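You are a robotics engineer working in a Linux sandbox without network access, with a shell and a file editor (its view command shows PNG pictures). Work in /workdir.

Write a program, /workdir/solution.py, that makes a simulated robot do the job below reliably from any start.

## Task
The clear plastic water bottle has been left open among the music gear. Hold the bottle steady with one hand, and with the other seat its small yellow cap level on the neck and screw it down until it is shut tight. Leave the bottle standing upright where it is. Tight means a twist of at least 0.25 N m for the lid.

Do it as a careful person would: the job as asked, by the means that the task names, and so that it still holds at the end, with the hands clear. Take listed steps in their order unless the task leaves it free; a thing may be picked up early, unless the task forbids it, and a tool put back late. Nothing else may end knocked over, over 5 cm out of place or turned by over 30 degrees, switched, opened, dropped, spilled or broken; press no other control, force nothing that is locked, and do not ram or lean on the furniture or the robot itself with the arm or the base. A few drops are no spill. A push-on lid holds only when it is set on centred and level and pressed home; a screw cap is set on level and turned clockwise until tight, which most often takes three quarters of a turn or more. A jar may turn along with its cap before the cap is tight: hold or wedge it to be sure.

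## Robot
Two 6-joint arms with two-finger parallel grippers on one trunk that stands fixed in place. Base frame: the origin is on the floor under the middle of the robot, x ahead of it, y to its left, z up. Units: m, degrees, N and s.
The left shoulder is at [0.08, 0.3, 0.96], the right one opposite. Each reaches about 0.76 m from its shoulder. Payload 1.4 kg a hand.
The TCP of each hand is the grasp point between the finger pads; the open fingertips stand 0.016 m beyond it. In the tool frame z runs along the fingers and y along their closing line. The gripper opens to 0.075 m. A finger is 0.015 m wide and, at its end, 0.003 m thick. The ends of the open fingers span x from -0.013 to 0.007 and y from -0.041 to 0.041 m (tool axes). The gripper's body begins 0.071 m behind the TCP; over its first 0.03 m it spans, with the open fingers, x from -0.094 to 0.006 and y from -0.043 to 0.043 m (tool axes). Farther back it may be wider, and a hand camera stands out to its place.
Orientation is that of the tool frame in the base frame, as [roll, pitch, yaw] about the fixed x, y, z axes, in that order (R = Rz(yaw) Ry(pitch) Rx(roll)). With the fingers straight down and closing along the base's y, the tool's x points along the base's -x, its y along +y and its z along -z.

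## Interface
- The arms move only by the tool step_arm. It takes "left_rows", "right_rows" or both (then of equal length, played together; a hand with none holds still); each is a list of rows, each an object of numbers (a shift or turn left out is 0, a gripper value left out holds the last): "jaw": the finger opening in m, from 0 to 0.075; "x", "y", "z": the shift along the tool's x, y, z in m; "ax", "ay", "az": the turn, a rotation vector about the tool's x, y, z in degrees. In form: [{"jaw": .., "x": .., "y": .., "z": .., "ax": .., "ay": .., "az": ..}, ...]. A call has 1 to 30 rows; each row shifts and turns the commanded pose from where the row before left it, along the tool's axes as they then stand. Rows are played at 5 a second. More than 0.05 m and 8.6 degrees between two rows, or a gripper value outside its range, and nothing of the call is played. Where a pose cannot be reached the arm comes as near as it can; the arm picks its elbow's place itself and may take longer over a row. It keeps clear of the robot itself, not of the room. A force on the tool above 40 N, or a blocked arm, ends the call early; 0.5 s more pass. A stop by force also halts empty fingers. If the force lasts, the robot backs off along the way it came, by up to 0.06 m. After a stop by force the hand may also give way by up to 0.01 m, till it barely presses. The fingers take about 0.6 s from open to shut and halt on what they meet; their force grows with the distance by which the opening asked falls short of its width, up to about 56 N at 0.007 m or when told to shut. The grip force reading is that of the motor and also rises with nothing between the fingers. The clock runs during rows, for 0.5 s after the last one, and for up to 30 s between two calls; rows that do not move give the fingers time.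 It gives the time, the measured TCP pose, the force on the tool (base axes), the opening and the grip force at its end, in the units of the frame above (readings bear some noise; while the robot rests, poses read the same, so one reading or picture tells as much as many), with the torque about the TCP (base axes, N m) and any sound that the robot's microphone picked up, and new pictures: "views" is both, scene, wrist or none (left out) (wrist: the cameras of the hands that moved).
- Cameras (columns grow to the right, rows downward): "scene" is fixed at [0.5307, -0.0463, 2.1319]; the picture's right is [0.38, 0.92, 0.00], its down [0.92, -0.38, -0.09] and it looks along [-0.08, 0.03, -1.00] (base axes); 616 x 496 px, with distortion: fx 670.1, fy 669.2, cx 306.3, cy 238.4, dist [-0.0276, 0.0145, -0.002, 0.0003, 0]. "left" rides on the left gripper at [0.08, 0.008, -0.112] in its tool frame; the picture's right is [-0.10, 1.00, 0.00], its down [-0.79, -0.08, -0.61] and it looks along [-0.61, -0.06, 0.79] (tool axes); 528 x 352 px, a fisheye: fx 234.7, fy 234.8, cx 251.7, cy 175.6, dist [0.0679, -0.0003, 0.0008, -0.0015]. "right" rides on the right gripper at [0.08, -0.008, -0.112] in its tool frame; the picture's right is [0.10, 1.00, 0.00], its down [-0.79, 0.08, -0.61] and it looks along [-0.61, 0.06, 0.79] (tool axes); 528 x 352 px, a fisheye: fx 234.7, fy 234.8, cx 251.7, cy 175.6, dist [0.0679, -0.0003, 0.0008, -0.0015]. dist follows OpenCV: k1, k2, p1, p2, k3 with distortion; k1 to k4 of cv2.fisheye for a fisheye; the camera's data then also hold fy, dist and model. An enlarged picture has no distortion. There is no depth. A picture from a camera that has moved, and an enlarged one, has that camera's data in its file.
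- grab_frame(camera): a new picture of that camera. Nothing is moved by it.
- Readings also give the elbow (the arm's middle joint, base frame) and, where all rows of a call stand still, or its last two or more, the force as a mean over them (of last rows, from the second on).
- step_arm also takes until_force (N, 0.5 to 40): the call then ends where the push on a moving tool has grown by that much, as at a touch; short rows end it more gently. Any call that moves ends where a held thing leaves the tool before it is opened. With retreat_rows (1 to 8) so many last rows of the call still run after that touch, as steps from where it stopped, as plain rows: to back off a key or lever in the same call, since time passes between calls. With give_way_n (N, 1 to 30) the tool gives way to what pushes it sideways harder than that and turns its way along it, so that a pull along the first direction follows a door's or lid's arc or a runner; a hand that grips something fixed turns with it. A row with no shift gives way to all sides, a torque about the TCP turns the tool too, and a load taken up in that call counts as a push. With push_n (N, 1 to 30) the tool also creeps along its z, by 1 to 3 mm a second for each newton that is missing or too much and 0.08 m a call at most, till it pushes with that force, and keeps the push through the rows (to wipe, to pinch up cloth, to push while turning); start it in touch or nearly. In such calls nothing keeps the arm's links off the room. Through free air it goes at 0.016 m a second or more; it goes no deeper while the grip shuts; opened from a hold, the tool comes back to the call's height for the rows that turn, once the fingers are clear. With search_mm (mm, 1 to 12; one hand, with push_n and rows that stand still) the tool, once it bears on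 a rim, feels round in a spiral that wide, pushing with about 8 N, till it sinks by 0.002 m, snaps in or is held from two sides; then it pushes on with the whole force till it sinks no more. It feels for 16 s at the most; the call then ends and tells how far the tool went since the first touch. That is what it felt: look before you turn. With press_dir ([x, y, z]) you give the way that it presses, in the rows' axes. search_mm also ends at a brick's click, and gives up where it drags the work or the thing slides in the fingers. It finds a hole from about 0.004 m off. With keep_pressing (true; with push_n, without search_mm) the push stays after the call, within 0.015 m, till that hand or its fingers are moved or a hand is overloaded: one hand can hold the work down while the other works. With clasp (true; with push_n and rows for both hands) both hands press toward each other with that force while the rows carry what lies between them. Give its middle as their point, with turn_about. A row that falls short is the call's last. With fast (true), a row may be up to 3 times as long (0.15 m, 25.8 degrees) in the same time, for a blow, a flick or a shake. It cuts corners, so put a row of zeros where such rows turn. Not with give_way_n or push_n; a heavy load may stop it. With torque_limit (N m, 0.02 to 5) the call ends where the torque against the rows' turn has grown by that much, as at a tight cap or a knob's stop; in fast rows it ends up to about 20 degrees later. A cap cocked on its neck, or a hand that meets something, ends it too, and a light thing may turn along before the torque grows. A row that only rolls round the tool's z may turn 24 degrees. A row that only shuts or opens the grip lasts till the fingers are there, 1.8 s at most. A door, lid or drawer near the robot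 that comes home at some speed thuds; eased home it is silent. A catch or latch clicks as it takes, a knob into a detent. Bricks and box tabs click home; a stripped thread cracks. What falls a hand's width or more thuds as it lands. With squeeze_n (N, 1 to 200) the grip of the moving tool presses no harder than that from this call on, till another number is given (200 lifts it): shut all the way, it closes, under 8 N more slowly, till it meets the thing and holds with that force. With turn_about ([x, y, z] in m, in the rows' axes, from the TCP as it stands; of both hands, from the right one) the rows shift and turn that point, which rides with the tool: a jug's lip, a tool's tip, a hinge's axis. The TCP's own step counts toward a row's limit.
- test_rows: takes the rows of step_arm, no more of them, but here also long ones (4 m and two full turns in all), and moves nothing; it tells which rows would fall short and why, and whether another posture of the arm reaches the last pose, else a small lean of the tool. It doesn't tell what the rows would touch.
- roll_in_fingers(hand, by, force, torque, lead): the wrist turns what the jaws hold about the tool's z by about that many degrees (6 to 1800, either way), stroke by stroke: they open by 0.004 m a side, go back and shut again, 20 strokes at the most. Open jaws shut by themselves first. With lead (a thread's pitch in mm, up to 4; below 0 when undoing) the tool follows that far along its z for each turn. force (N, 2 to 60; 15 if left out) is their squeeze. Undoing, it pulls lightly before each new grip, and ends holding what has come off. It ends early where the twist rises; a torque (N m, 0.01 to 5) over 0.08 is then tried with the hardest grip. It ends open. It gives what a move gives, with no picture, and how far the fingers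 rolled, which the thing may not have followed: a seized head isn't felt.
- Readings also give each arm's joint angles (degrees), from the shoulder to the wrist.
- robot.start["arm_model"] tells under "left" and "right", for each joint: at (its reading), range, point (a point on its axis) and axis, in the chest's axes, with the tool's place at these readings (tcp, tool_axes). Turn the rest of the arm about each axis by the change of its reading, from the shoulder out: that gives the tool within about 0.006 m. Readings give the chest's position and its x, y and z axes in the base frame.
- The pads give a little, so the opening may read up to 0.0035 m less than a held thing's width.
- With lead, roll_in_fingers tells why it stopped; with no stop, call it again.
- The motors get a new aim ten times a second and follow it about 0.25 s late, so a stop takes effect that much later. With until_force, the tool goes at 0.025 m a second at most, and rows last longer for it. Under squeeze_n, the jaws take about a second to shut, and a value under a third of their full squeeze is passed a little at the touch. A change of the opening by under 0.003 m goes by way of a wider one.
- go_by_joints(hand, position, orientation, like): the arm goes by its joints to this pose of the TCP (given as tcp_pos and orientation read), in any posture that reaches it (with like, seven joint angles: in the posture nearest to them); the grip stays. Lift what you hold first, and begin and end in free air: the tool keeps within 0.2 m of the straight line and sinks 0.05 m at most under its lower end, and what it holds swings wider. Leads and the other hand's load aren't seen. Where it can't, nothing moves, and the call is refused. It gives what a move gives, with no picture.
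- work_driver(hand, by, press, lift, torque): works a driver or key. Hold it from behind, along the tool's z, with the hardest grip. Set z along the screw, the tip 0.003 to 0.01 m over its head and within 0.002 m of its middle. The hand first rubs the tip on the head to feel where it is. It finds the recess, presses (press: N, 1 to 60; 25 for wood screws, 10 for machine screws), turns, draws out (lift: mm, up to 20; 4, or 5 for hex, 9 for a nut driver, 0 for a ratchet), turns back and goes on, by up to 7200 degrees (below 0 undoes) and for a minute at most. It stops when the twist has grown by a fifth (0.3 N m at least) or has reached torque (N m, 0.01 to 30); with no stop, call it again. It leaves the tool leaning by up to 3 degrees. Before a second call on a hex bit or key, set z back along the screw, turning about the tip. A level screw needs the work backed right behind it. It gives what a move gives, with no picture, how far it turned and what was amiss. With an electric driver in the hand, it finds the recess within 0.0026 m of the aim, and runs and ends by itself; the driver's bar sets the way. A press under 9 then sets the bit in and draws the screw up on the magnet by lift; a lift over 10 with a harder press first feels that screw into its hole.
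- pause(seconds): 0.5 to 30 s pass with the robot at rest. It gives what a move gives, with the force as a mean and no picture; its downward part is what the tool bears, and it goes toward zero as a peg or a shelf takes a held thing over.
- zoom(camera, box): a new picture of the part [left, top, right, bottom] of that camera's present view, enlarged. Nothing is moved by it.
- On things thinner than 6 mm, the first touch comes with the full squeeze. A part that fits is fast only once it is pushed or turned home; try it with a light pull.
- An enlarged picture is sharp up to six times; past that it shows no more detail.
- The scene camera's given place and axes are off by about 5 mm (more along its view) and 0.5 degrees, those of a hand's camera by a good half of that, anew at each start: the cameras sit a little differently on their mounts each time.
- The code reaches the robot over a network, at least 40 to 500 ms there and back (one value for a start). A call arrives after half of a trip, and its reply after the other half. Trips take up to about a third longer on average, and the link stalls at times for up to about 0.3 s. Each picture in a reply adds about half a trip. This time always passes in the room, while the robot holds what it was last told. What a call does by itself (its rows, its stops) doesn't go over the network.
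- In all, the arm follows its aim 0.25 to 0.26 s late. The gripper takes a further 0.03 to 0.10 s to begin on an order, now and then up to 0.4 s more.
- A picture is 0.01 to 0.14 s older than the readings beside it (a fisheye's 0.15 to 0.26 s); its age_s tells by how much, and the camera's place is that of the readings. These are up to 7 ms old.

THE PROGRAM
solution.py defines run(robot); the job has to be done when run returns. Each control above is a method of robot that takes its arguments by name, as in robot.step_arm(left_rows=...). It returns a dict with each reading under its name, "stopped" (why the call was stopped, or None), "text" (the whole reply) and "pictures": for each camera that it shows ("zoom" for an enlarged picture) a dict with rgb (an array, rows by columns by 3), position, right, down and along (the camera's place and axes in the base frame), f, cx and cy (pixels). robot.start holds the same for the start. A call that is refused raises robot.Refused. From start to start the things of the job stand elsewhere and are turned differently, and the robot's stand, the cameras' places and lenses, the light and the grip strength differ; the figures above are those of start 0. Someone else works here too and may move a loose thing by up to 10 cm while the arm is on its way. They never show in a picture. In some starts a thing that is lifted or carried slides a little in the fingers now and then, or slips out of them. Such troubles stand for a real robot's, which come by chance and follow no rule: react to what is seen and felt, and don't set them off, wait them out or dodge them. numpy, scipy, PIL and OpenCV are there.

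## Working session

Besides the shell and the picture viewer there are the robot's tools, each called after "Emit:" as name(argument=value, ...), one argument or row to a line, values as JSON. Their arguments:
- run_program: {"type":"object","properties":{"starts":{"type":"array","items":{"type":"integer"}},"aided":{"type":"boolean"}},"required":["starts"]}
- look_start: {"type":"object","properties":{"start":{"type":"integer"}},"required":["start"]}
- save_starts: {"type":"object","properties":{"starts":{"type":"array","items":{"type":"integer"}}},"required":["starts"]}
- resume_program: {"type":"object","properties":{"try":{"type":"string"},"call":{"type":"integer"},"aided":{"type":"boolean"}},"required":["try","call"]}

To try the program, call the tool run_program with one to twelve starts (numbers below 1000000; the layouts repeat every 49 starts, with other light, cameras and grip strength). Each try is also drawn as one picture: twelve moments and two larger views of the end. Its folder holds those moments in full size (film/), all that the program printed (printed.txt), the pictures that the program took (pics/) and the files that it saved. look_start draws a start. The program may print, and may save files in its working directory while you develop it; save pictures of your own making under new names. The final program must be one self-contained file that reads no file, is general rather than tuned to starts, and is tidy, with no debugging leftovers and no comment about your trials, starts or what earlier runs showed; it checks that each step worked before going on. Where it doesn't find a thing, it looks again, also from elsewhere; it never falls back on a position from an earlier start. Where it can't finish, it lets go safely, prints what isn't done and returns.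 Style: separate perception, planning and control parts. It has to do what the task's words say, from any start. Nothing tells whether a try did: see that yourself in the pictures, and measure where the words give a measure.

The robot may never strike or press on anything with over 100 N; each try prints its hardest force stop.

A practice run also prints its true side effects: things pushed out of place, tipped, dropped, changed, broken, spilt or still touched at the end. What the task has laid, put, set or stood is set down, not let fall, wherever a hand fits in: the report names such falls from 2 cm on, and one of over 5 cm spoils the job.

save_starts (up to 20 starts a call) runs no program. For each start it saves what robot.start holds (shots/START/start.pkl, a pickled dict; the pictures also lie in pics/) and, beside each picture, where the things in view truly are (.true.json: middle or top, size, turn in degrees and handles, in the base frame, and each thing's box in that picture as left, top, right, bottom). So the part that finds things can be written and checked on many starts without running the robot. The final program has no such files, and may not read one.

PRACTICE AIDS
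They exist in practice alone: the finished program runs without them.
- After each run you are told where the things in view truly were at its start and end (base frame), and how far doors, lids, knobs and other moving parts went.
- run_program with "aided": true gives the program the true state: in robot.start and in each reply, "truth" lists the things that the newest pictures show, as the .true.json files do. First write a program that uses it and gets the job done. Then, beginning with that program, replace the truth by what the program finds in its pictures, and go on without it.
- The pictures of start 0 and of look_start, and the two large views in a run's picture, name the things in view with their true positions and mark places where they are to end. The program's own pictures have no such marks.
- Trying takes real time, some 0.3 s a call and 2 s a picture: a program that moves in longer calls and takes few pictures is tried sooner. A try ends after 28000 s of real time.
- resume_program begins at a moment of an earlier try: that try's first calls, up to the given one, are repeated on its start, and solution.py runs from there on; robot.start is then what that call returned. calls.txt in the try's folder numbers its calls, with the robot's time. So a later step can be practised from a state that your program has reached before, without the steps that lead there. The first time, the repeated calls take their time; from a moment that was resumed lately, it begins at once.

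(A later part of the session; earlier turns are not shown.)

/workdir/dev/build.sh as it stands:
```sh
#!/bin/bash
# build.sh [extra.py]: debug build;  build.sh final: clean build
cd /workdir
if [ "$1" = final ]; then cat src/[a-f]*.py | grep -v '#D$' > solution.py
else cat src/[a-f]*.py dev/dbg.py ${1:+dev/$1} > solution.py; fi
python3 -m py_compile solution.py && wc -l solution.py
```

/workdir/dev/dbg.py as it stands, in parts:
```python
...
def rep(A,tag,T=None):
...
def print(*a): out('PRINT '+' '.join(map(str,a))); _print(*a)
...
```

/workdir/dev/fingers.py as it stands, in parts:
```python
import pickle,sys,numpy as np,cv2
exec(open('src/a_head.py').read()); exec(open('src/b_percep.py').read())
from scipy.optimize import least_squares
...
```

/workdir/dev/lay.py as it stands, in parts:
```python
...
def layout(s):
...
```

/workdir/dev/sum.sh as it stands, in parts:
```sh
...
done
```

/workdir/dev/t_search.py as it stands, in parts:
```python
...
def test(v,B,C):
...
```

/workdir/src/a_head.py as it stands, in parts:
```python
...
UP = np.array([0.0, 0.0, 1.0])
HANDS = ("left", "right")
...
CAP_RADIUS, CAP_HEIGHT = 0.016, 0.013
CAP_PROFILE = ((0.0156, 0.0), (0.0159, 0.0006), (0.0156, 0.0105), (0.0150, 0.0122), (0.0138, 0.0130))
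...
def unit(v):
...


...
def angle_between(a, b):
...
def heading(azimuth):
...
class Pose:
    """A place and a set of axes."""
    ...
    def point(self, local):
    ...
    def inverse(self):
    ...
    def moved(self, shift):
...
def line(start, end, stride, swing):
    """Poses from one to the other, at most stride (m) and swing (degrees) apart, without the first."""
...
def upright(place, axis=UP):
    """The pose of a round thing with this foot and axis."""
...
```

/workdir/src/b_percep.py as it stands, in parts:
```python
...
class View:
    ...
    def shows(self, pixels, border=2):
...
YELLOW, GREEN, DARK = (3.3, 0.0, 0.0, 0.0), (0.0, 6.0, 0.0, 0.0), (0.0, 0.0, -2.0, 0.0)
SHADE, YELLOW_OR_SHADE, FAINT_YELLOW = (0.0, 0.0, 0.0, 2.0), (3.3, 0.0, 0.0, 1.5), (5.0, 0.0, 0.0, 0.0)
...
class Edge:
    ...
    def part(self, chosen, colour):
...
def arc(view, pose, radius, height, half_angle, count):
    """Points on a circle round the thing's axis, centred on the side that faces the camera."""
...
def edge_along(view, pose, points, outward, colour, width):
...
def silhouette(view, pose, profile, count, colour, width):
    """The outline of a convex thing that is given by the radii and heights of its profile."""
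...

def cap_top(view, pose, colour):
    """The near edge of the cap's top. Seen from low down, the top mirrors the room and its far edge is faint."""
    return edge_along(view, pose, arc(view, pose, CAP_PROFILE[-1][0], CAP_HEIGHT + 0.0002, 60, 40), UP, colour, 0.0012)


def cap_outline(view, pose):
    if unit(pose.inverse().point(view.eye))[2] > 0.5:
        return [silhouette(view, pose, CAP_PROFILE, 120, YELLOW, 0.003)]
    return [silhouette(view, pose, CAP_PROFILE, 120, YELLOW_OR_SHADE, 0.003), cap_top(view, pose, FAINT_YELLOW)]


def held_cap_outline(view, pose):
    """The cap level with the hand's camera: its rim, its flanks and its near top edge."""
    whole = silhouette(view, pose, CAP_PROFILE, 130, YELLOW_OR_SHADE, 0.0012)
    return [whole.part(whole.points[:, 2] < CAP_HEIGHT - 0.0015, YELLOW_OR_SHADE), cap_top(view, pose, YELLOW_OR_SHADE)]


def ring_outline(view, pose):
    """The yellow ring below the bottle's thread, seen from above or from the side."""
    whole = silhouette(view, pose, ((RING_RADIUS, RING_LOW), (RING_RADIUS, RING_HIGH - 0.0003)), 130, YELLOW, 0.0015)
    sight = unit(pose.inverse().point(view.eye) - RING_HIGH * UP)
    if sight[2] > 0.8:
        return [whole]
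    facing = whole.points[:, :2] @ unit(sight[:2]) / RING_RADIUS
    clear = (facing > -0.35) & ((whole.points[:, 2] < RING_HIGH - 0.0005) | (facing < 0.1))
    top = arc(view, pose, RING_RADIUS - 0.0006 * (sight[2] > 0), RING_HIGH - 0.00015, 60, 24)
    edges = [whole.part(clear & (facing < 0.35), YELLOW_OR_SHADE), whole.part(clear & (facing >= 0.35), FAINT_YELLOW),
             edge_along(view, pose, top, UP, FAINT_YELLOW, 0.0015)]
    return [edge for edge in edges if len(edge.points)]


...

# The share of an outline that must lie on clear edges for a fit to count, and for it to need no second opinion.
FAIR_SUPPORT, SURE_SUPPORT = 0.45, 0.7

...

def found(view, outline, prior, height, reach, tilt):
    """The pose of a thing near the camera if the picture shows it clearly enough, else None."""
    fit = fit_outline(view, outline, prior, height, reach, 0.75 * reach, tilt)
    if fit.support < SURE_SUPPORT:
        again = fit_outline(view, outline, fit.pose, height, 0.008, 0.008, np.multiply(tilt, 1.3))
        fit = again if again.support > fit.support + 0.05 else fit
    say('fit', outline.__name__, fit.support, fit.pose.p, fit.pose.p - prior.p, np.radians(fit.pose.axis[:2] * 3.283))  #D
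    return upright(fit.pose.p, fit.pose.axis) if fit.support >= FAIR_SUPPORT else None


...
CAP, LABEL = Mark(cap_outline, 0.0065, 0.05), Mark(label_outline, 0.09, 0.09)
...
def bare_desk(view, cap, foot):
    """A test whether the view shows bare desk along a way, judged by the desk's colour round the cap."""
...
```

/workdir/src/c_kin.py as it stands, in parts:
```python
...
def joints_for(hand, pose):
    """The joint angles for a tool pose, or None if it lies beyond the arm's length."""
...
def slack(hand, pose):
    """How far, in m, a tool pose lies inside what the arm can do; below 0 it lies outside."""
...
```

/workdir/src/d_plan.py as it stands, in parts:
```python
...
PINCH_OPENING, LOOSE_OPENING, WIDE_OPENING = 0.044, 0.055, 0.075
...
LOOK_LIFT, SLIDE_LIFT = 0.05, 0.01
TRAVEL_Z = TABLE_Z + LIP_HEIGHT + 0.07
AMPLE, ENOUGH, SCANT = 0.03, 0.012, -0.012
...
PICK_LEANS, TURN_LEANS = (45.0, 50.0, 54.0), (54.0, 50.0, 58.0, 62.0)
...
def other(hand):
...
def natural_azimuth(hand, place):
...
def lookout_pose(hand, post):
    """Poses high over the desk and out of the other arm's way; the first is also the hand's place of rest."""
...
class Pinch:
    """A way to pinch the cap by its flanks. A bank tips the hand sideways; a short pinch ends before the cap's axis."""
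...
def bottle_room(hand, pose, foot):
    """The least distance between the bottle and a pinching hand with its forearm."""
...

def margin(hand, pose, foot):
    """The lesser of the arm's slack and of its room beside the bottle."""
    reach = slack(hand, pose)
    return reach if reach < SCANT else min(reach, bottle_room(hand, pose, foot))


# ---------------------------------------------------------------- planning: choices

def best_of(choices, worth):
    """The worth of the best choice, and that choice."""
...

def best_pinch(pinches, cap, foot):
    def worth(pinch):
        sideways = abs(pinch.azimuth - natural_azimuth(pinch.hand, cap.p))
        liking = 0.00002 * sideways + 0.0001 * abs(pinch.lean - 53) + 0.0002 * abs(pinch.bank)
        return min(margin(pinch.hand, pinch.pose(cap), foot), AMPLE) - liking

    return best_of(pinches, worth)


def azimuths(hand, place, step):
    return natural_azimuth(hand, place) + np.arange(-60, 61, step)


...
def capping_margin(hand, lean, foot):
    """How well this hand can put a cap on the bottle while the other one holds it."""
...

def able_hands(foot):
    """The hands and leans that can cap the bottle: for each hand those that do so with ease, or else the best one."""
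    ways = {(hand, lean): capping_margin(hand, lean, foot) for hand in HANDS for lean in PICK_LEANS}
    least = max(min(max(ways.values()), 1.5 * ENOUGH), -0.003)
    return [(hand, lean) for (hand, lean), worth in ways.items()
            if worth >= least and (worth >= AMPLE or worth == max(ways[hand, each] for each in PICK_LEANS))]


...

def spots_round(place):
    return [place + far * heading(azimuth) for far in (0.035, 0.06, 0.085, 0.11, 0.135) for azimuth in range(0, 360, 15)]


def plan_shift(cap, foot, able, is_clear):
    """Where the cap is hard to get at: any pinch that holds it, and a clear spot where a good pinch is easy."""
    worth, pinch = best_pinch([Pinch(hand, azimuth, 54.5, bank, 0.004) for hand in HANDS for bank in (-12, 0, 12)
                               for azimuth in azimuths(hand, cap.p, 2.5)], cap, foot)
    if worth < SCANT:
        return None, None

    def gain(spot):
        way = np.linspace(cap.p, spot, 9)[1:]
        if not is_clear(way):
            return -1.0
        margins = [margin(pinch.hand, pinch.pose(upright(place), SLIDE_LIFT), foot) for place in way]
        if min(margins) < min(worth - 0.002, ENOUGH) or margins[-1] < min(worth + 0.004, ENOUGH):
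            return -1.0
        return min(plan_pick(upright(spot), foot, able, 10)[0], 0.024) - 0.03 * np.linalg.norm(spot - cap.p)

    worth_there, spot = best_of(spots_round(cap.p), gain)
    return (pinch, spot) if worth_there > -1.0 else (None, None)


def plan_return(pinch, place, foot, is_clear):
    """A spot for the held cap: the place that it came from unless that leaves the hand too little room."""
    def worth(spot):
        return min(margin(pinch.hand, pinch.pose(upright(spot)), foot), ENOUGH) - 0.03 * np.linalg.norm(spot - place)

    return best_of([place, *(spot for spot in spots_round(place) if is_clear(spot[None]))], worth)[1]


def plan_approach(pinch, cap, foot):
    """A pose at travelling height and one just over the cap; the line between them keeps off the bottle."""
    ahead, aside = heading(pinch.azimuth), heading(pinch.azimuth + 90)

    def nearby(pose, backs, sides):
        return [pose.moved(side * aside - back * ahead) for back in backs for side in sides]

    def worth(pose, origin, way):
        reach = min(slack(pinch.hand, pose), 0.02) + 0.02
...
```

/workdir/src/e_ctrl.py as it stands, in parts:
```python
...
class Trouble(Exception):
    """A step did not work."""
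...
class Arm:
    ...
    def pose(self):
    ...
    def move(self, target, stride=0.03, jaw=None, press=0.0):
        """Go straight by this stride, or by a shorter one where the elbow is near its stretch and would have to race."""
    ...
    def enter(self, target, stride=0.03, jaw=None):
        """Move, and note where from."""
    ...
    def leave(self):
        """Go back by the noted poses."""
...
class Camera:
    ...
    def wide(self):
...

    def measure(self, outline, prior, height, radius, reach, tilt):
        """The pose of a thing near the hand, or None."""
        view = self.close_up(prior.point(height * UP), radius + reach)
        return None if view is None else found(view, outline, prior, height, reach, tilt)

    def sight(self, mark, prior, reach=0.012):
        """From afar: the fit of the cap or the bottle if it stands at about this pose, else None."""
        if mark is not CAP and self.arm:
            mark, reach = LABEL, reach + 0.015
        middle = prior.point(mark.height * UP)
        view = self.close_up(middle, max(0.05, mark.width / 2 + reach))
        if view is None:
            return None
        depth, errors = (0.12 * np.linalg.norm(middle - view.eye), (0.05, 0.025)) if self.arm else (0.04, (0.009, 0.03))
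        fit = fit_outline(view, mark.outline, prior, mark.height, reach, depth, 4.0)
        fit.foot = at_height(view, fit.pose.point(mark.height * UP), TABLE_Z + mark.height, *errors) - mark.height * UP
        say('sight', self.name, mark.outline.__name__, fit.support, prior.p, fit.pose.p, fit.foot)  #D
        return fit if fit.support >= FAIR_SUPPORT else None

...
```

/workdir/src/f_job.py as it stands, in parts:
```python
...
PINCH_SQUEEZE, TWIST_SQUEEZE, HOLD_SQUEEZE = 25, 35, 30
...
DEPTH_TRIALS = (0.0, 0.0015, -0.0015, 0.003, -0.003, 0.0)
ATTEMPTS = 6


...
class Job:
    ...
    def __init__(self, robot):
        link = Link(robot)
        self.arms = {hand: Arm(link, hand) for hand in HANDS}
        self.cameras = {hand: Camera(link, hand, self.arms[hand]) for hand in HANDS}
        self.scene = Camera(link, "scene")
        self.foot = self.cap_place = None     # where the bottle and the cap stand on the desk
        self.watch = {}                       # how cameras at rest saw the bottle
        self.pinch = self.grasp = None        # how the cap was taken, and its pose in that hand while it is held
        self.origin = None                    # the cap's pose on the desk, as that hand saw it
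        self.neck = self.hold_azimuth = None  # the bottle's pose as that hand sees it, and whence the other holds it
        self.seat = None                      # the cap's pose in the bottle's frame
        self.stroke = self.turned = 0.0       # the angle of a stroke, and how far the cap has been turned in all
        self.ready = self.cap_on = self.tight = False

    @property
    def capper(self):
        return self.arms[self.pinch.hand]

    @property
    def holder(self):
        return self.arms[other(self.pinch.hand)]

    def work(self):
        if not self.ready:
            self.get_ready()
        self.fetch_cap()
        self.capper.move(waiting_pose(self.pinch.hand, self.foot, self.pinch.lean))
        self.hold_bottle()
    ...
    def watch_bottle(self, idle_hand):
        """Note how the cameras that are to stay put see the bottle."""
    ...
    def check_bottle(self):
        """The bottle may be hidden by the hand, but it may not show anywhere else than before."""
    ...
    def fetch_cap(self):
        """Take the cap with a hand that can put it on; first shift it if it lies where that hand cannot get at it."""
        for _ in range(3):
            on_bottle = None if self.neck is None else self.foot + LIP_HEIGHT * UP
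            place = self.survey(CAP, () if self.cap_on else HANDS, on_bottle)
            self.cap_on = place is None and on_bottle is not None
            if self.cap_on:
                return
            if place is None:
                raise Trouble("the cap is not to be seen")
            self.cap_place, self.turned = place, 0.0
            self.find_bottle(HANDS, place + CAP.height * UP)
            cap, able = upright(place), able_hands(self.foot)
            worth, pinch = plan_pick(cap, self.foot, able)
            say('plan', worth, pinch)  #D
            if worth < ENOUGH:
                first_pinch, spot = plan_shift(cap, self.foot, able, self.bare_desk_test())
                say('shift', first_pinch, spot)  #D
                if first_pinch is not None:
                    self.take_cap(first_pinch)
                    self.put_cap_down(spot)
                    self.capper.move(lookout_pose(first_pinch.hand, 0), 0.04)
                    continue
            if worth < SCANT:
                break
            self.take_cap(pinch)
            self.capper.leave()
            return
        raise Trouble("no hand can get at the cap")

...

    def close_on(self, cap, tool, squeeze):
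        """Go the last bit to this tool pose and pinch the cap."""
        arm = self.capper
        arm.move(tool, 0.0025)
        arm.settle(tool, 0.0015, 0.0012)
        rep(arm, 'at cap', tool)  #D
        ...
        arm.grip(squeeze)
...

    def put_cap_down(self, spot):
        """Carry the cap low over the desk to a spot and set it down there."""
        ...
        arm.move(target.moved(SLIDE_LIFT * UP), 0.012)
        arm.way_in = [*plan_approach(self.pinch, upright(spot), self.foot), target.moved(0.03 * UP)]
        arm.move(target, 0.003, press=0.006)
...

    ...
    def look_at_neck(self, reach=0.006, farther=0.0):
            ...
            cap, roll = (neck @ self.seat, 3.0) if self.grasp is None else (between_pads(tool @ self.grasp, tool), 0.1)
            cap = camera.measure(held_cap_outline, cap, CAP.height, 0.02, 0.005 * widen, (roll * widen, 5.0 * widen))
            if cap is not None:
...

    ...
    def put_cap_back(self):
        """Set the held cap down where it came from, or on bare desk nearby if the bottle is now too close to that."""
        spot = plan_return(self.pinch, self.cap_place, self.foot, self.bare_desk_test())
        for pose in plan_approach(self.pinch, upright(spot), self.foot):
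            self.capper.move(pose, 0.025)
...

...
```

```bash
cd /workdir && for o in ring_outline held_cap_outline bottle_outline; do echo "$o: $(grep -h " fit $o" runs/02[2356]_*/trace.txt | wc -l)"; grep " fit $o" runs/02[2356]_*/trace.txt | awk '{print $6, $1 $2}' | sort -n | head -8 | tr '\n' ';'; echo; done; grep -v ' rest ' runs/026_start29/trace.txt | cut -c1-170 | sed -n 10,60p
```

```text
ring_outline: 450
[424.5 runs/022_start4016/trace.txt:127194.7;[424.8 runs/022_start4016/trace.txt:108163.8;[425.2 runs/022_start4016/trace.txt:110167.6;[425.6 runs/022_start4016/trace.txt:125190.8;[428.6 runs/022_start4016/trace.txt:134204.4;[428.7 runs/025_start29/trace.txt:111136.7;[429.7 runs/026_start29/trace.txt:117150.5;[429.8 runs/025_start29/trace.txt:130159.2;
held_cap_outline: 415
[422.2 runs/022_start4016/trace.txt:110167.6;[423.5 runs/022_start4016/trace.txt:108163.8;[424.2 runs/022_start4016/trace.txt:127194.7;[427.1 runs/022_start4016/trace.txt:125190.8;[427.4 runs/025_start29/trace.txt:131159.2;[427.4 runs/026_start29/trace.txt:118150.5;[427.5 runs/026_start29/trace.txt:138176.6;[427.6 runs/022_start4016/trace.txt:134204.4;
bottle_outline: 59
[517.6 runs/022_start2006/trace.txt:187217.8;[518.1 runs/022_start2006/trace.txt:185216.1;[518.8 runs/022_start2006/trace.txt:375406.3;[519.0 runs/022_start2006/trace.txt:377408.0;[519.3 runs/022_start2006/trace.txt:475519.1;[520.0 runs/022_start2006/trace.txt:477520.8;[525.3 runs/022_start5024/trace.txt:106149.8;[530.1 runs/022_start2006/trace.txt:358389.5;
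 19  23.8 sight scene ring_outline 0.985 [410.5 -46.9 768.2] [405.4 -47.2 767.5] [425.2 -44.4 750.0]
 20  27.0 low       l p[609.5 -37.4 820.5] e[-2.2 3.0 5.9]  F[-0 1 -0] T[0.06 0.07 -0.04] g44.0 el56
 21  27.0 sight scene ring_outline 0.985 [410.5 -46.9 768.2] [405.8 -47.8 767.3] [425.2 -44.4 750.0]
 23  28.5 fit cap_outline 0.696 [616.0 -58.5 760.3] [4.2 -8.0 2.3] [-2.9 1.0]
 23  28.5 replan 0.030 Pinch(left az-34 l54 b0)
 26  33.4 fit cap_outline 0.885 [614.0 -58.2 761.0] [-2.0 0.3 0.8] [-2.1 0.5]
 33  42.9 at cap    l p[607.6 -53.6 778.4] e[1.2 1.3 -4.4] miss[1.0 -0.1 0.2] 0.1 F[3 -2 -2] T[-0.04 0.00 -0.03] g44.0 el55
 34  44.5 pinched   l p[607.7 -53.5 778.4] e[1.3 1.4 -4.4]  F[3 -1 1] T[0.02 0.02 0.03] g30.7 el55
 35  46.0 TRUTH lid [0.615, -0.05, 0.757] -> [0.61, -0.049, 0.777] tilt 1
 36  47.5 TRUTH lid [0.61, -0.049, 0.777] -> [0.616, -0.035, 0.797] tilt 2
 41  55.7 fit ring_outline 0.883 [411.0 -34.0 752.4] [-14.2 10.4 -7.6] [2.4 -3.4]
 42  58.8 run-up    r p[398.5 -94.3 849.7] e[0.4 -1.5 1.6] miss[3.2 0.1 -0.0] 0.2 F[-1 -1 3] T[-0.03 0.02 -0.01] g75.0 el134
 44  60.0 fit bottle_outline 0.687 [414.7 -48.4 749.5] [3.7 -14.4 -2.9] [2.9 -0.6]
 45  64.0 run-up    r p[407.0 -89.3 852.6] e[-2.9 -1.2 -3.8] miss[2.0 0.6 2.9] 0.6 F[0 -0 -5] T[0.07 -0.03 0.04] g75.0 el131
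 47  65.1 fit bottle_outline 0.686 [416.0 -47.8 750.7] [1.3 0.6 1.2] [2.7 -0.8]
 50  70.1 at bottle r p[422.1 -47.9 850.0] e[3.1 -1.1 4.8] miss[0.6 -0.6 -0.6] 0.2 F[1 -0 2] T[0.03 0.04 0.02] g75.0 el125
 51  71.5 holding   r p[420.6 -47.2 849.6] e[1.6 -0.4 4.4]  F[0 -0 4] T[-0.13 0.02 0.02] g58.9 el125
 51  71.5 stroke 70.000 az -9 lean 54 slack 113
 55  75.9 fit ring_outline 0.869 [428.0 -55.3 760.1] [-6.8 -1.4 -1.1] [-0.4 1.1]
 56  75.9 fit held_cap_outline 0.871 [418.3 -50.5 1007.1] [0.2 0.6 0.7] [-2.5 0.6]
 56  75.9 neck [-7.9 0.1 247.1] [-2.0 -0.5] h [9.4 -0.0 15.9] | w[429 -43 857] y175 t0 l[420 -43 1004] y-19 t1
 56  75.9 stroke 70.000 az -9 lean 53 slack 104
 61  83.7 line up   l p[419.4 -50.2 1006.1] e[-0.2 0.4 3.0] miss[0.2 -0.6 2.1] 0.5 F[0 -1 2] T[-0.01 0.03 -0.01] g30.6 el74
 63  85.0 fit ring_outline 0.978 [429.6 -54.4 759.0] [1.6 0.8 -1.1] [-0.9 1.1]
 64  85.0 fit held_cap_outline 0.904 [426.9 -51.6 987.7] [0.2 0.1 -1.4] [-0.7 1.4]
 64  85.0 neck [1.1 -1.6 228.7] [0.2 0.3] h [10.5 0.2 16.8] | w[429 -43 856] y175 t0 l[429 -44 986] y-17 t0
 68  90.5 line up   l p[417.6 -48.5 993.1] e[-0.7 1.5 -3.8] miss[-0.9 0.4 -1.6] 0.5 F[-1 3 -2] T[-0.05 0.01 -0.01] g30.6 el76
 70  91.7 fit ring_outline 0.947 [430.7 -55.7 759.3] [1.1 -1.2 0.3] [-1.3 1.4]
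 71  91.7 fit held_cap_outline 0.897 [425.6 -49.9 975.1] [0.5 -0.2 0.2] [-1.1 0.9]
 71  91.7 neck [-0.1 0.7 215.9] [0.2 -0.4] h [10.0 0.0 17.2] | w[429 -43 856] y175 t0 l[428 -42 973] y-17 t1
 72  94.2 seated    l p[418.1 -49.7 990.0] e[1.3 0.9 4.8]  F[1 -0 1] T[0.06 0.01 0.02] g30.6 el77
 74  95.4 fit ring_outline 0.952 [431.6 -55.6 759.1] [0.9 0.1 -0.1] [-1.8 1.3]
 75  95.4 fit held_cap_outline 0.896 [426.4 -51.1 971.6] [0.2 0.1 -0.3] [-1.1 1.3]
 75  95.4 neck [1.6 -0.5 212.6] [0.7 -0.0] h [10.2 0.2 17.5] | w[429 -43 856] y175 t0 l[428 -43 969] y-17 t0
 76  98.4 seated    l p[417.9 -49.6 984.1] e[2.4 0.1 -2.9]  F[3 -4 0] T[0.09 0.17 -0.02] g30.7 el80
 78  99.6 fit ring_outline 0.970 [430.2 -54.5 759.8] [-1.4 1.1 0.7] [-2.0 1.2]
 79  99.6 fit held_cap_outline 0.894 [426.1 -51.1 965.9] [-0.5 -0.0 -0.0] [-1.3 1.6]
 79  99.6 neck [3.1 -0.8 206.1] [0.7 0.4] h [10.4 0.1 17.1] | w[429 -43 857] y175 t0 l[429 -43 963] y-17 t0
 80 101.6   turn 8 T[0.19 0.13 0.05] F[1 -4 1] g30.7 H[-0.22 0.13 0.06]
 81 102.8   turn 16 T[0.13 0.06 0.07] F[-0 -1 1] g30.7 H[-0.18 0.10 0.02]
 82 104.1   turn 23 T[0.11 -0.03 0.10] F[4 -5 1] g30.7 H[-0.02 0.10 -0.05]
 83 105.4   turn 31 T[0.13 -0.03 0.06] F[3 -2 1] g30.7 H[0.00 0.10 -0.02]
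 84 106.7   turn 39 T[0.05 -0.23 0.13] F[-3 2 -2] g30.7 H[-0.20 0.10 0.03]
 85 107.9   turn 47 T[0.06 -0.03 0.11] F[-2 1 2] g30.7 H[0.05 0.01 -0.01]
 86 109.2   turn 54 T[0.05 -0.12 0.09] F[-4 2 0] g30.7 H[0.10 0.04 0.02]
 87 110.5   turn 62 T[0.06 -0.08 0.06] F[-5 3 1] g30.7 H[-0.06 0.10 0.05]
 88 111.8   turn 70 T[0.04 -0.19 0.11] F[-4 2 -0] g30.7 H[0.04 0.11 0.01]
 92 115.5 fit ring_outline 0.863 [438.6 -58.0 757.8] [0.7 -2.8 0.7] [-2.2 1.8]
 93 115.5 fit held_cap_outline 0.795 [430.5 -51.5 963.7] [-0.2 0.1 0.0] [-2.3 0.6]
 93 115.5 neck [-0.2 0.1 206.1] [-0.1 -1.1] h [9.9 -0.4 17.2] | w[430 -43 857] y174 t0 l[431 -43 962] y-85 t0
 93 115.5 stroke 70.000 az -8 lean 54 slack 118
```

```bash
cd /workdir && for o in ring_outline held_cap_outline bottle_outline; do echo "$o: $(grep -h " fit $o" runs/02[356]_*/trace.txt | wc -l)"; for f in runs/02[356]_*/trace.txt; do grep " fit $o" $f | awk -v f=${f:5:14} '{print $5, f, $1}'; done | sort -n | head -8 | tr '\n' ';'; echo; done
```

```text
ring_outline: 136
0.469 023_start11017 130;0.494 023_start3008/ 182;0.530 023_start3008/ 164;0.530 023_start5024/ 113;0.537 023_start11017 148;0.584 023_start5024/ 156;0.662 023_start11017 112;0.678 023_start3008/ 146;
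held_cap_outline: 128
0.751 023_start10041 57;0.769 023_start3008/ 183;0.775 023_start5024/ 78;0.778 023_start10041 60;0.787 025_start29/tr 90;0.789 023_start2006/ 105;0.790 023_start2006/ 74;0.792 023_start5024/ 75;
bottle_outline: 16
0.686 026_start29/tr 47;0.687 026_start29/tr 44;0.702 025_start29/tr 32;0.703 025_start29/tr 34;0.707 023_start5024/ 40;0.748 023_start2006/ 35;0.770 023_start5024/ 38;0.785 023_start11017 62;
```

```bash
cd /workdir && cp -r src /tmp/src_before_028 && python3 - <<'EOF'
import re
def sub(path, old, new, count=1):
    s=open(path).read(); assert old in s, (path, old[:60]); open(path,'w').write(s.replace(old,new,count))
P='src/b_percep.py'
s=open(P).read()
a=s.index('def cap_top('); b=s.index('def ring_outline(')
s=s[:a]+'''def cap_outline(view, pose):
    """The cap seen from above."""
    steep = unit(pose.inverse().point(view.eye))[2] > 0.5
    return [silhouette(view, pose, CAP_PROFILE, 120, YELLOW if steep else YELLOW_OR_SHADE, 0.003)]


def cap_side_outline(view, pose):
    """The cap seen from the side: its rim, its flanks and its near top edge, since the top then mirrors the room."""
    whole = silhouette(view, pose, CAP_PROFILE, 130, YELLOW_OR_SHADE, 0.0012)
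    top = arc(view, pose, CAP_PROFILE[-1][0], CAP_HEIGHT + 0.0002, 60, 40)
    return [whole.part(whole.points[:, 2] < CAP_HEIGHT - 0.0015, YELLOW_OR_SHADE),
            edge_along(view, pose, top, UP, YELLOW_OR_SHADE, 0.0012)]


'''+s[b:]
open(P,'w').write(s)
sub(P,'''# The share of an outline that must lie on clear edges for a fit to count, and for it to need no second opinion.
FAIR_SUPPORT, SURE_SUPPORT = 0.45, 0.7''','''# The share of an outline that must lie on clear edges: for a fit to count, for a near cap, and to need no second opinion.
FAIR_SUPPORT, CAP_SUPPORT, SURE_SUPPORT = 0.45, 0.55, 0.7''')
sub(P,'def found(view, outline, prior, height, reach, tilt):','def found(view, outline, prior, height, reach, tilt, least):')
sub(P,'''        fit = again if again.support > fit.support + 0.05 else fit
''','''        if again.support > fit.support + 0.05 and angle_between(again.pose.axis, prior.axis) < 2 * np.max(tilt):
            fit = again
''')
sub(P,'if fit.support >= FAIR_SUPPORT else None','if fit.support >= least else None')
E='src/e_ctrl.py'
sub(E,'def measure(self, outline, prior, height, radius, reach, tilt):','def measure(self, outline, prior, height, radius, reach, tilt, least=FAIR_SUPPORT):')
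sub(E,'''found(view, outline, prior, height, reach, tilt)
''','''found(view, outline, prior, height, reach, tilt, least)

    def measure_cap(self, outline, prior, reach, tilt):
        return self.measure(outline, prior, CAP.height, 0.022, reach, tilt, CAP_SUPPORT)
''')

D='src/d_plan.py'
s=open(D).read()
a=s.index('def margin(hand, pose, foot):'); b=s.index('# ---------------------------------------------------------------- planning: choices')
s=s[:a]+s[b:]
a=s.index('def best_pinch('); b=s.index('def azimuths(')
s=s[:a]+s[b:]
a=s.index('def able_hands(')
s=s[:a]+'''def spots_round(place):
    return [place + far * heading(azimuth) for far in (0.035, 0.06, 0.085, 0.11, 0.135) for azimuth in range(0, 360, 15)]


@dataclass
class Desk:
    """The places of the cap and the bottle, and how the readings of each hand shift and tilt the cap, as far as is known."""
    cap: np.ndarray
    foot: np.ndarray
    errors: dict

    @cached_property
    def able(self):
        """The hands and leans that can cap the bottle: for each hand those that do so with ease, or else the best one."""
        ways = {(hand, lean): capping_margin(hand, lean, self.foot) for hand in HANDS for lean in PICK_LEANS}
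        least = max(min(max(ways.values()), 1.5 * ENOUGH), -0.003)
        return [(hand, lean) for (hand, lean), worth in ways.items()
                if worth >= least and (worth >= AMPLE or worth == max(ways[hand, each] for each in PICK_LEANS))]

    def margin(self, pinch, place):
        """What a pinch has to spare in reach and in room beside the bottle. Less reach will do: it is checked on the way."""
        reach = slack(pinch.hand, pinch.pose(self.errors.get(pinch.hand, upright(np.zeros(3))).moved(place)))
        if reach < -0.001:
            return -1.0
        return min(3 * reach, reach + 0.008, bottle_room(pinch.hand, pinch.pose(upright(place)), self.foot))

    def best_pinch(self, pinches, place):
        def worth(pinch):
            flaws = (pinch.bank != 0) + (pinch.short > 0)
            sideways = abs(pinch.azimuth - natural_azimuth(pinch.hand, place))
            liking = 0.00002 * sideways + 0.0001 * abs(pinch.lean - 53) + 0.002 * flaws
            return min(self.margin(pinch, place), ENOUGH if flaws else AMPLE) - liking

        return best_of(pinches, worth)

    def plan_pick(self, place, step=2.5):
        """The best full and level pinch by a hand that can go on to cap the bottle."""
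        pinches = [Pinch(hand, azimuth, lean) for hand, lean in self.able for azimuth in azimuths(hand, place, step)]
        return self.best_pinch(pinches, place)

    def plan_shift(self):
        """The best pinch of any kind, by either hand, that holds the cap well enough to shift it."""
        kinds = product(HANDS, (-12, 0, 12), (-0.001, 0.004))
        return self.best_pinch([Pinch(hand, azimuth, 54.5, bank, short) for hand, bank, short in kinds
                                for azimuth in azimuths(hand, self.cap, 2.5)], self.cap)

    def plan_spot(self, pinch, is_clear):
        """A clear spot to which this pinch can shift the cap, and where a good pinch is easy; or None."""
        here = self.margin(pinch, self.cap)

        def worth(spot):
            way = np.linspace(self.cap, spot, 9)[1:]
            if not is_clear(way):
                return -1.0
            margins = [self.margin(pinch, place) for place in way]
            if min(margins) < min(here - 0.002, ENOUGH) or margins[-1] < min(here + 0.004, ENOUGH):
                return -1.0
            return min(self.plan_pick(spot, 10)[0], 0.026) - 0.03 * np.linalg.norm(spot - self.cap)

        worth_there, spot = best_of(spots_round(self.cap), worth)
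        return spot if worth_there > SCANT else None

    def plan_return(self, pinch, is_clear):
        """A spot for the held cap: the place that it came from unless that leaves the hand too little room."""
        def worth(spot):
            return min(self.margin(pinch, spot), ENOUGH) - 0.03 * np.linalg.norm(spot - self.cap)

        return best_of([self.cap, *(spot for spot in spots_round(self.cap) if is_clear(spot[None]))], worth)[1]

    def plan_approach(self, pinch, place):
        """A pose at travelling height and one just over the place; the line between them keeps off the bottle."""
        ahead, aside = heading(pinch.azimuth), heading(pinch.azimuth + 90)

        def nearby(pose, backs, sides):
            return [pose.moved(side * aside - back * ahead) for back in backs for side in sides]

        def worth(pose, origin, way):
            reach = min(slack(pinch.hand, pose), 0.02) + 0.02
            room = min(bottle_room(pinch.hand, step, self.foot) for step in way)
            return min(reach, room, 0.04) - 0.05 * np.hypot(*(pose.p - origin.p)[:2])

        over = pinch.pose(upright(place), LOOK_LIFT)
        _, low = best_of(nearby(over, (0.0, 0.012, 0.025), np.linspace(-0.03, 0.03, 7)), lambda pose: worth(pose, over, [pose]))
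        above = low.moved((TRAVEL_Z - low.p[2]) * UP)
        _, high = best_of(nearby(above, (0.0, 0.03, 0.06, 0.09, 0.12), np.linspace(-0.06, 0.06, 5)),
                          lambda pose: worth(pose, above, line(low, pose, 0.04, 90)))
        return high, low
'''
open(D,'w').write(s)

J='src/f_job.py'
s=open(J).read()
a=s.index('            cap, able = upright(place), able_hands(self.foot)'); b=s.index('    def close_on(')
s=s[:a]+'''            worth, pinch = self.desk.plan_pick(place)
            say('plan', worth, pinch)  #D
            if worth < ENOUGH and self.shift_cap(max(worth + 0.002, SCANT)):
                continue
            if worth < SCANT:
                break
            self.take_cap(pinch)
            self.capper.leave()
            return
        self.errors.clear()
        raise Trouble("no hand can get at the cap")

    def shift_cap(self, least):
        """Shift the cap to a better spot if there is one, and a pinch of at least this worth; tell whether there was."""
        worth, pinch = self.desk.plan_shift()
        is_clear = self.bare_desk_test()
        spot = self.desk.plan_spot(pinch, is_clear) if worth >= least else None
        say('shift', worth, pinch, spot)  #D
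        if spot is None:
            return False
        self.take_cap(pinch)
        better = self.desk.plan_spot(self.pinch, is_clear)
        self.put_cap_down(spot if better is None else better)
        self.capper.move(lookout_pose(pinch.hand, 0), 0.04)
        return True

    def bare_desk_test(self):
        tests = [bare_desk(camera.wide(), self.cap_place, self.foot) for camera in (self.scene, *self.cameras.values())]
        return lambda way: any(test(way) for test in tests)

    def take_cap(self, pinch):
        """Come down on the cap look by look, and adapt the pinch to what each look shows."""
        arm, camera = self.arms[pinch.hand], self.cameras[pinch.hand]
        least = min(self.desk.margin(pinch, self.cap_place), ENOUGH) - 0.006
        high, low = self.desk.plan_approach(pinch, self.cap_place)
        self.watch_bottle(other(pinch.hand))
        arm.move(high, 0.04, PINCH_OPENING)
        self.check_bottle()
        arm.enter(low, 0.025)
        rep(arm, 'low')  #D
        self.check_bottle()
        cap = upright(self.cap_place + 0.008 * UP)
        for outline, reach, tilt, swing, lift in CAP_LOOKS:
            seen = camera.measure_cap(outline, cap, reach, tilt)
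            if seen is None:
                raise Trouble("the cap is no longer where it was seen")
            cap = seen if outline is cap_outline else Pose(seen.p, cap.R)
            self.errors[arm.hand] = cap.moved(-self.cap_place)
            turns = range(-swing, swing + 1, 2)
            _, pinch = self.desk.best_pinch([replace(pinch, azimuth=pinch.azimuth + more) for more in turns], self.cap_place)
            say('replan', self.desk.margin(pinch, self.cap_place), pinch, 'slack', slack(arm.hand, pinch.pose(cap)))  #D
            if self.desk.margin(pinch, self.cap_place) < least:
                raise Trouble(f"the cap lies too far for this pinch of the {arm.hand} hand")
            if lift:
                arm.enter(pinch.pose(cap).moved(lift * UP), 0.007)
        self.pinch, self.origin = pinch, cap
        self.close_on(cap, pinch.pose(cap), PINCH_SQUEEZE)

'''+s[b:]
open(J,'w').write(s)
sub(J,'''ATTEMPTS = 6
''','''# The looks on the way down to the cap: the outline, the reach (m) and tilt (degrees) of its fit, how far the hand may
# then swing round the cap (degrees), and its height over the pinch for the next look (m).
CAP_LOOKS = ((cap_outline, 0.035, 7.0, 12, 0.048), (cap_outline, 0.008, 4.0, 6, 0.018),
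             (cap_side_outline, 0.008, 2.0, 2, 0.004), (cap_side_outline, 0.006, 2.0, 0, 0.0))
ATTEMPTS = 8
''')
sub(J,'''        self.watch = {}                       # how cameras at rest saw the bottle
''','''        self.errors = {}                      # how the readings of each hand shift and tilt the cap there
        self.watch = {}                       # how cameras at rest saw the bottle
''')
sub(J,'''    @property
    def capper(self):''','''    @property
    def desk(self):
        return Desk(self.cap_place, self.foot, self.errors)

    @property
    def capper(self):''')
sub(J,'*plan_approach(self.pinch, upright(spot), self.foot), target','*self.desk.plan_approach(self.pinch, spot), target')
sub(J,'plan_return(self.pinch, self.cap_place, self.foot, self.bare_desk_test())','self.desk.plan_return(self.pinch, self.bare_desk_test())')
sub(J,'in plan_approach(self.pinch, upright(spot), self.foot):','in self.desk.plan_approach(self.pinch, spot):')
sub(J,'camera.measure(held_cap_outline, cap, CAP.height, 0.02, 0.005 * widen, (roll * widen, 5.0 * widen))','camera.measure_cap(cap_side_outline, cap, 0.005 * widen, (roll * widen, 5.0 * widen))')
EOF
sed -i 's/held_cap_outline/cap_side_outline/' dev/sum.sh
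cat > dev/t_m2.py <<'EOF'
import sys,time; sys.path.insert(0,'dev')
def say(*a,**k): pass
for f in ('a_head','b_percep','c_kin','d_plan'): exec(open(f'src/{f}.py').read())
from lay import layout
def d(p,cap,foot):
    T=p.pose(upright(cap)); j=joints_for(p.hand,T)
    return '%s az%4.0f b%3.0f s%2.0f sl%3.0f room%3.0f'%(p.hand[0],p.azimuth,p.bank,p.short*1e3,slack(p.hand,T)*1e3,bottle_room(p.hand,T,foot)*1e3)
for s in range(49):
    foot,C=layout(s); D=Desk(C,foot,{})
    w,p=D.plan_pick(C)
    if w<.02:
        t=time.time(); v,q=D.plan_shift(); spot=D.plan_spot(q,lambda way:True) if w<ENOUGH and v>=max(w+.002,SCANT) else None
        print('%2d'%s,np.round(foot[:2],3),np.round(C[:2],3),'w%3.0f'%(w*1e3),d(p,C,foot),*(('| shift',d(q,C,foot),np.round((spot-C)[:2]*1e3),'->',d(D.plan_pick(spot)[1],spot,foot),'%.1fs'%(time.time()-t)) if spot is not None else []))
EOF
python3 dev/t_m2.py; dev/build.sh
```

```text
 5 [0.589 0.135] [0.651 0.057] w 12 l az  28 b  0 s-1 sl  5 room 14 | shift r az  44 b  0 s-1 sl 17 room 24 [ -9. -34.] -> l az   5 b  0 s-1 sl 42 room 32 0.6s
 6 [0.532 0.054] [0.686 0.021] w 16 l az -49 b  0 s-1 sl  8 room 19
 8 [0.597 0.065] [0.686 0.021] w-16 l az   6 b  0 s-1 sl  1 room-15 | shift r az  30 b 12 s-1 sl  5 room 11 [-95. -55.] -> l az  13 b  0 s-1 sl 29 room 31 0.4s
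13 [0.494 0.064] [0.686 0.021] w 19 l az -47 b  0 s-1 sl 11 room 21
16 [0.532 0.054] [0.686 0.021] w 16 l az -49 b  0 s-1 sl  8 room 19
17 [0.467 0.074] [0.686 0.021] w 19 l az -47 b  0 s-1 sl 11 room 20
19 [0.611 0.055] [0.686 0.021] w-25 l az   6 b  0 s-1 sl  1 room-25 | shift r az  37 b 12 s 4 sl  2 room  5 [-95. -55.] -> l az  13 b  0 s-1 sl 29 room 31 0.3s
20 [ 0.582 -0.117] [ 0.651 -0.085] w-13 r az -35 b  0 s-1 sl  1 room-12 | shift l az -41 b-12 s 4 sl  3 room  4 [ 0. 85.] -> r az   4 b  0 s-1 sl 34 room 31 0.4s
24 [ 0.59  -0.136] [ 0.651 -0.085] w -8 r az -35 b  0 s-1 sl  1 room -7 | shift l az -33 b-12 s-1 sl  5 room 12 [16. 58.] -> r az  -3 b  0 s-1 sl 25 room 31 0.5s
27 [0.584 0.044] [ 0.651 -0.014] w 19 r az  63 b  0 s-1 sl 17 room 20
28 [ 0.548 -0.001] [ 0.651 -0.014] w 14 r az  66 b  0 s-1 sl 12 room 15
30 [0.473 0.083] [0.686 0.021] w 14 r az  27 b  0 s-1 sl  6 room 87
33 [0.581 0.018] [0.651 0.057] w 10 l az -72 b  0 s-1 sl  5 room 11
39 [0.561 0.109] [0.686 0.021] w 16 l az   1 b  0 s-1 sl  8 room 16
41 [0.545 0.107] [0.686 0.021] w 14 r az  27 b  0 s-1 sl  6 room 62
1483 solution.py
```

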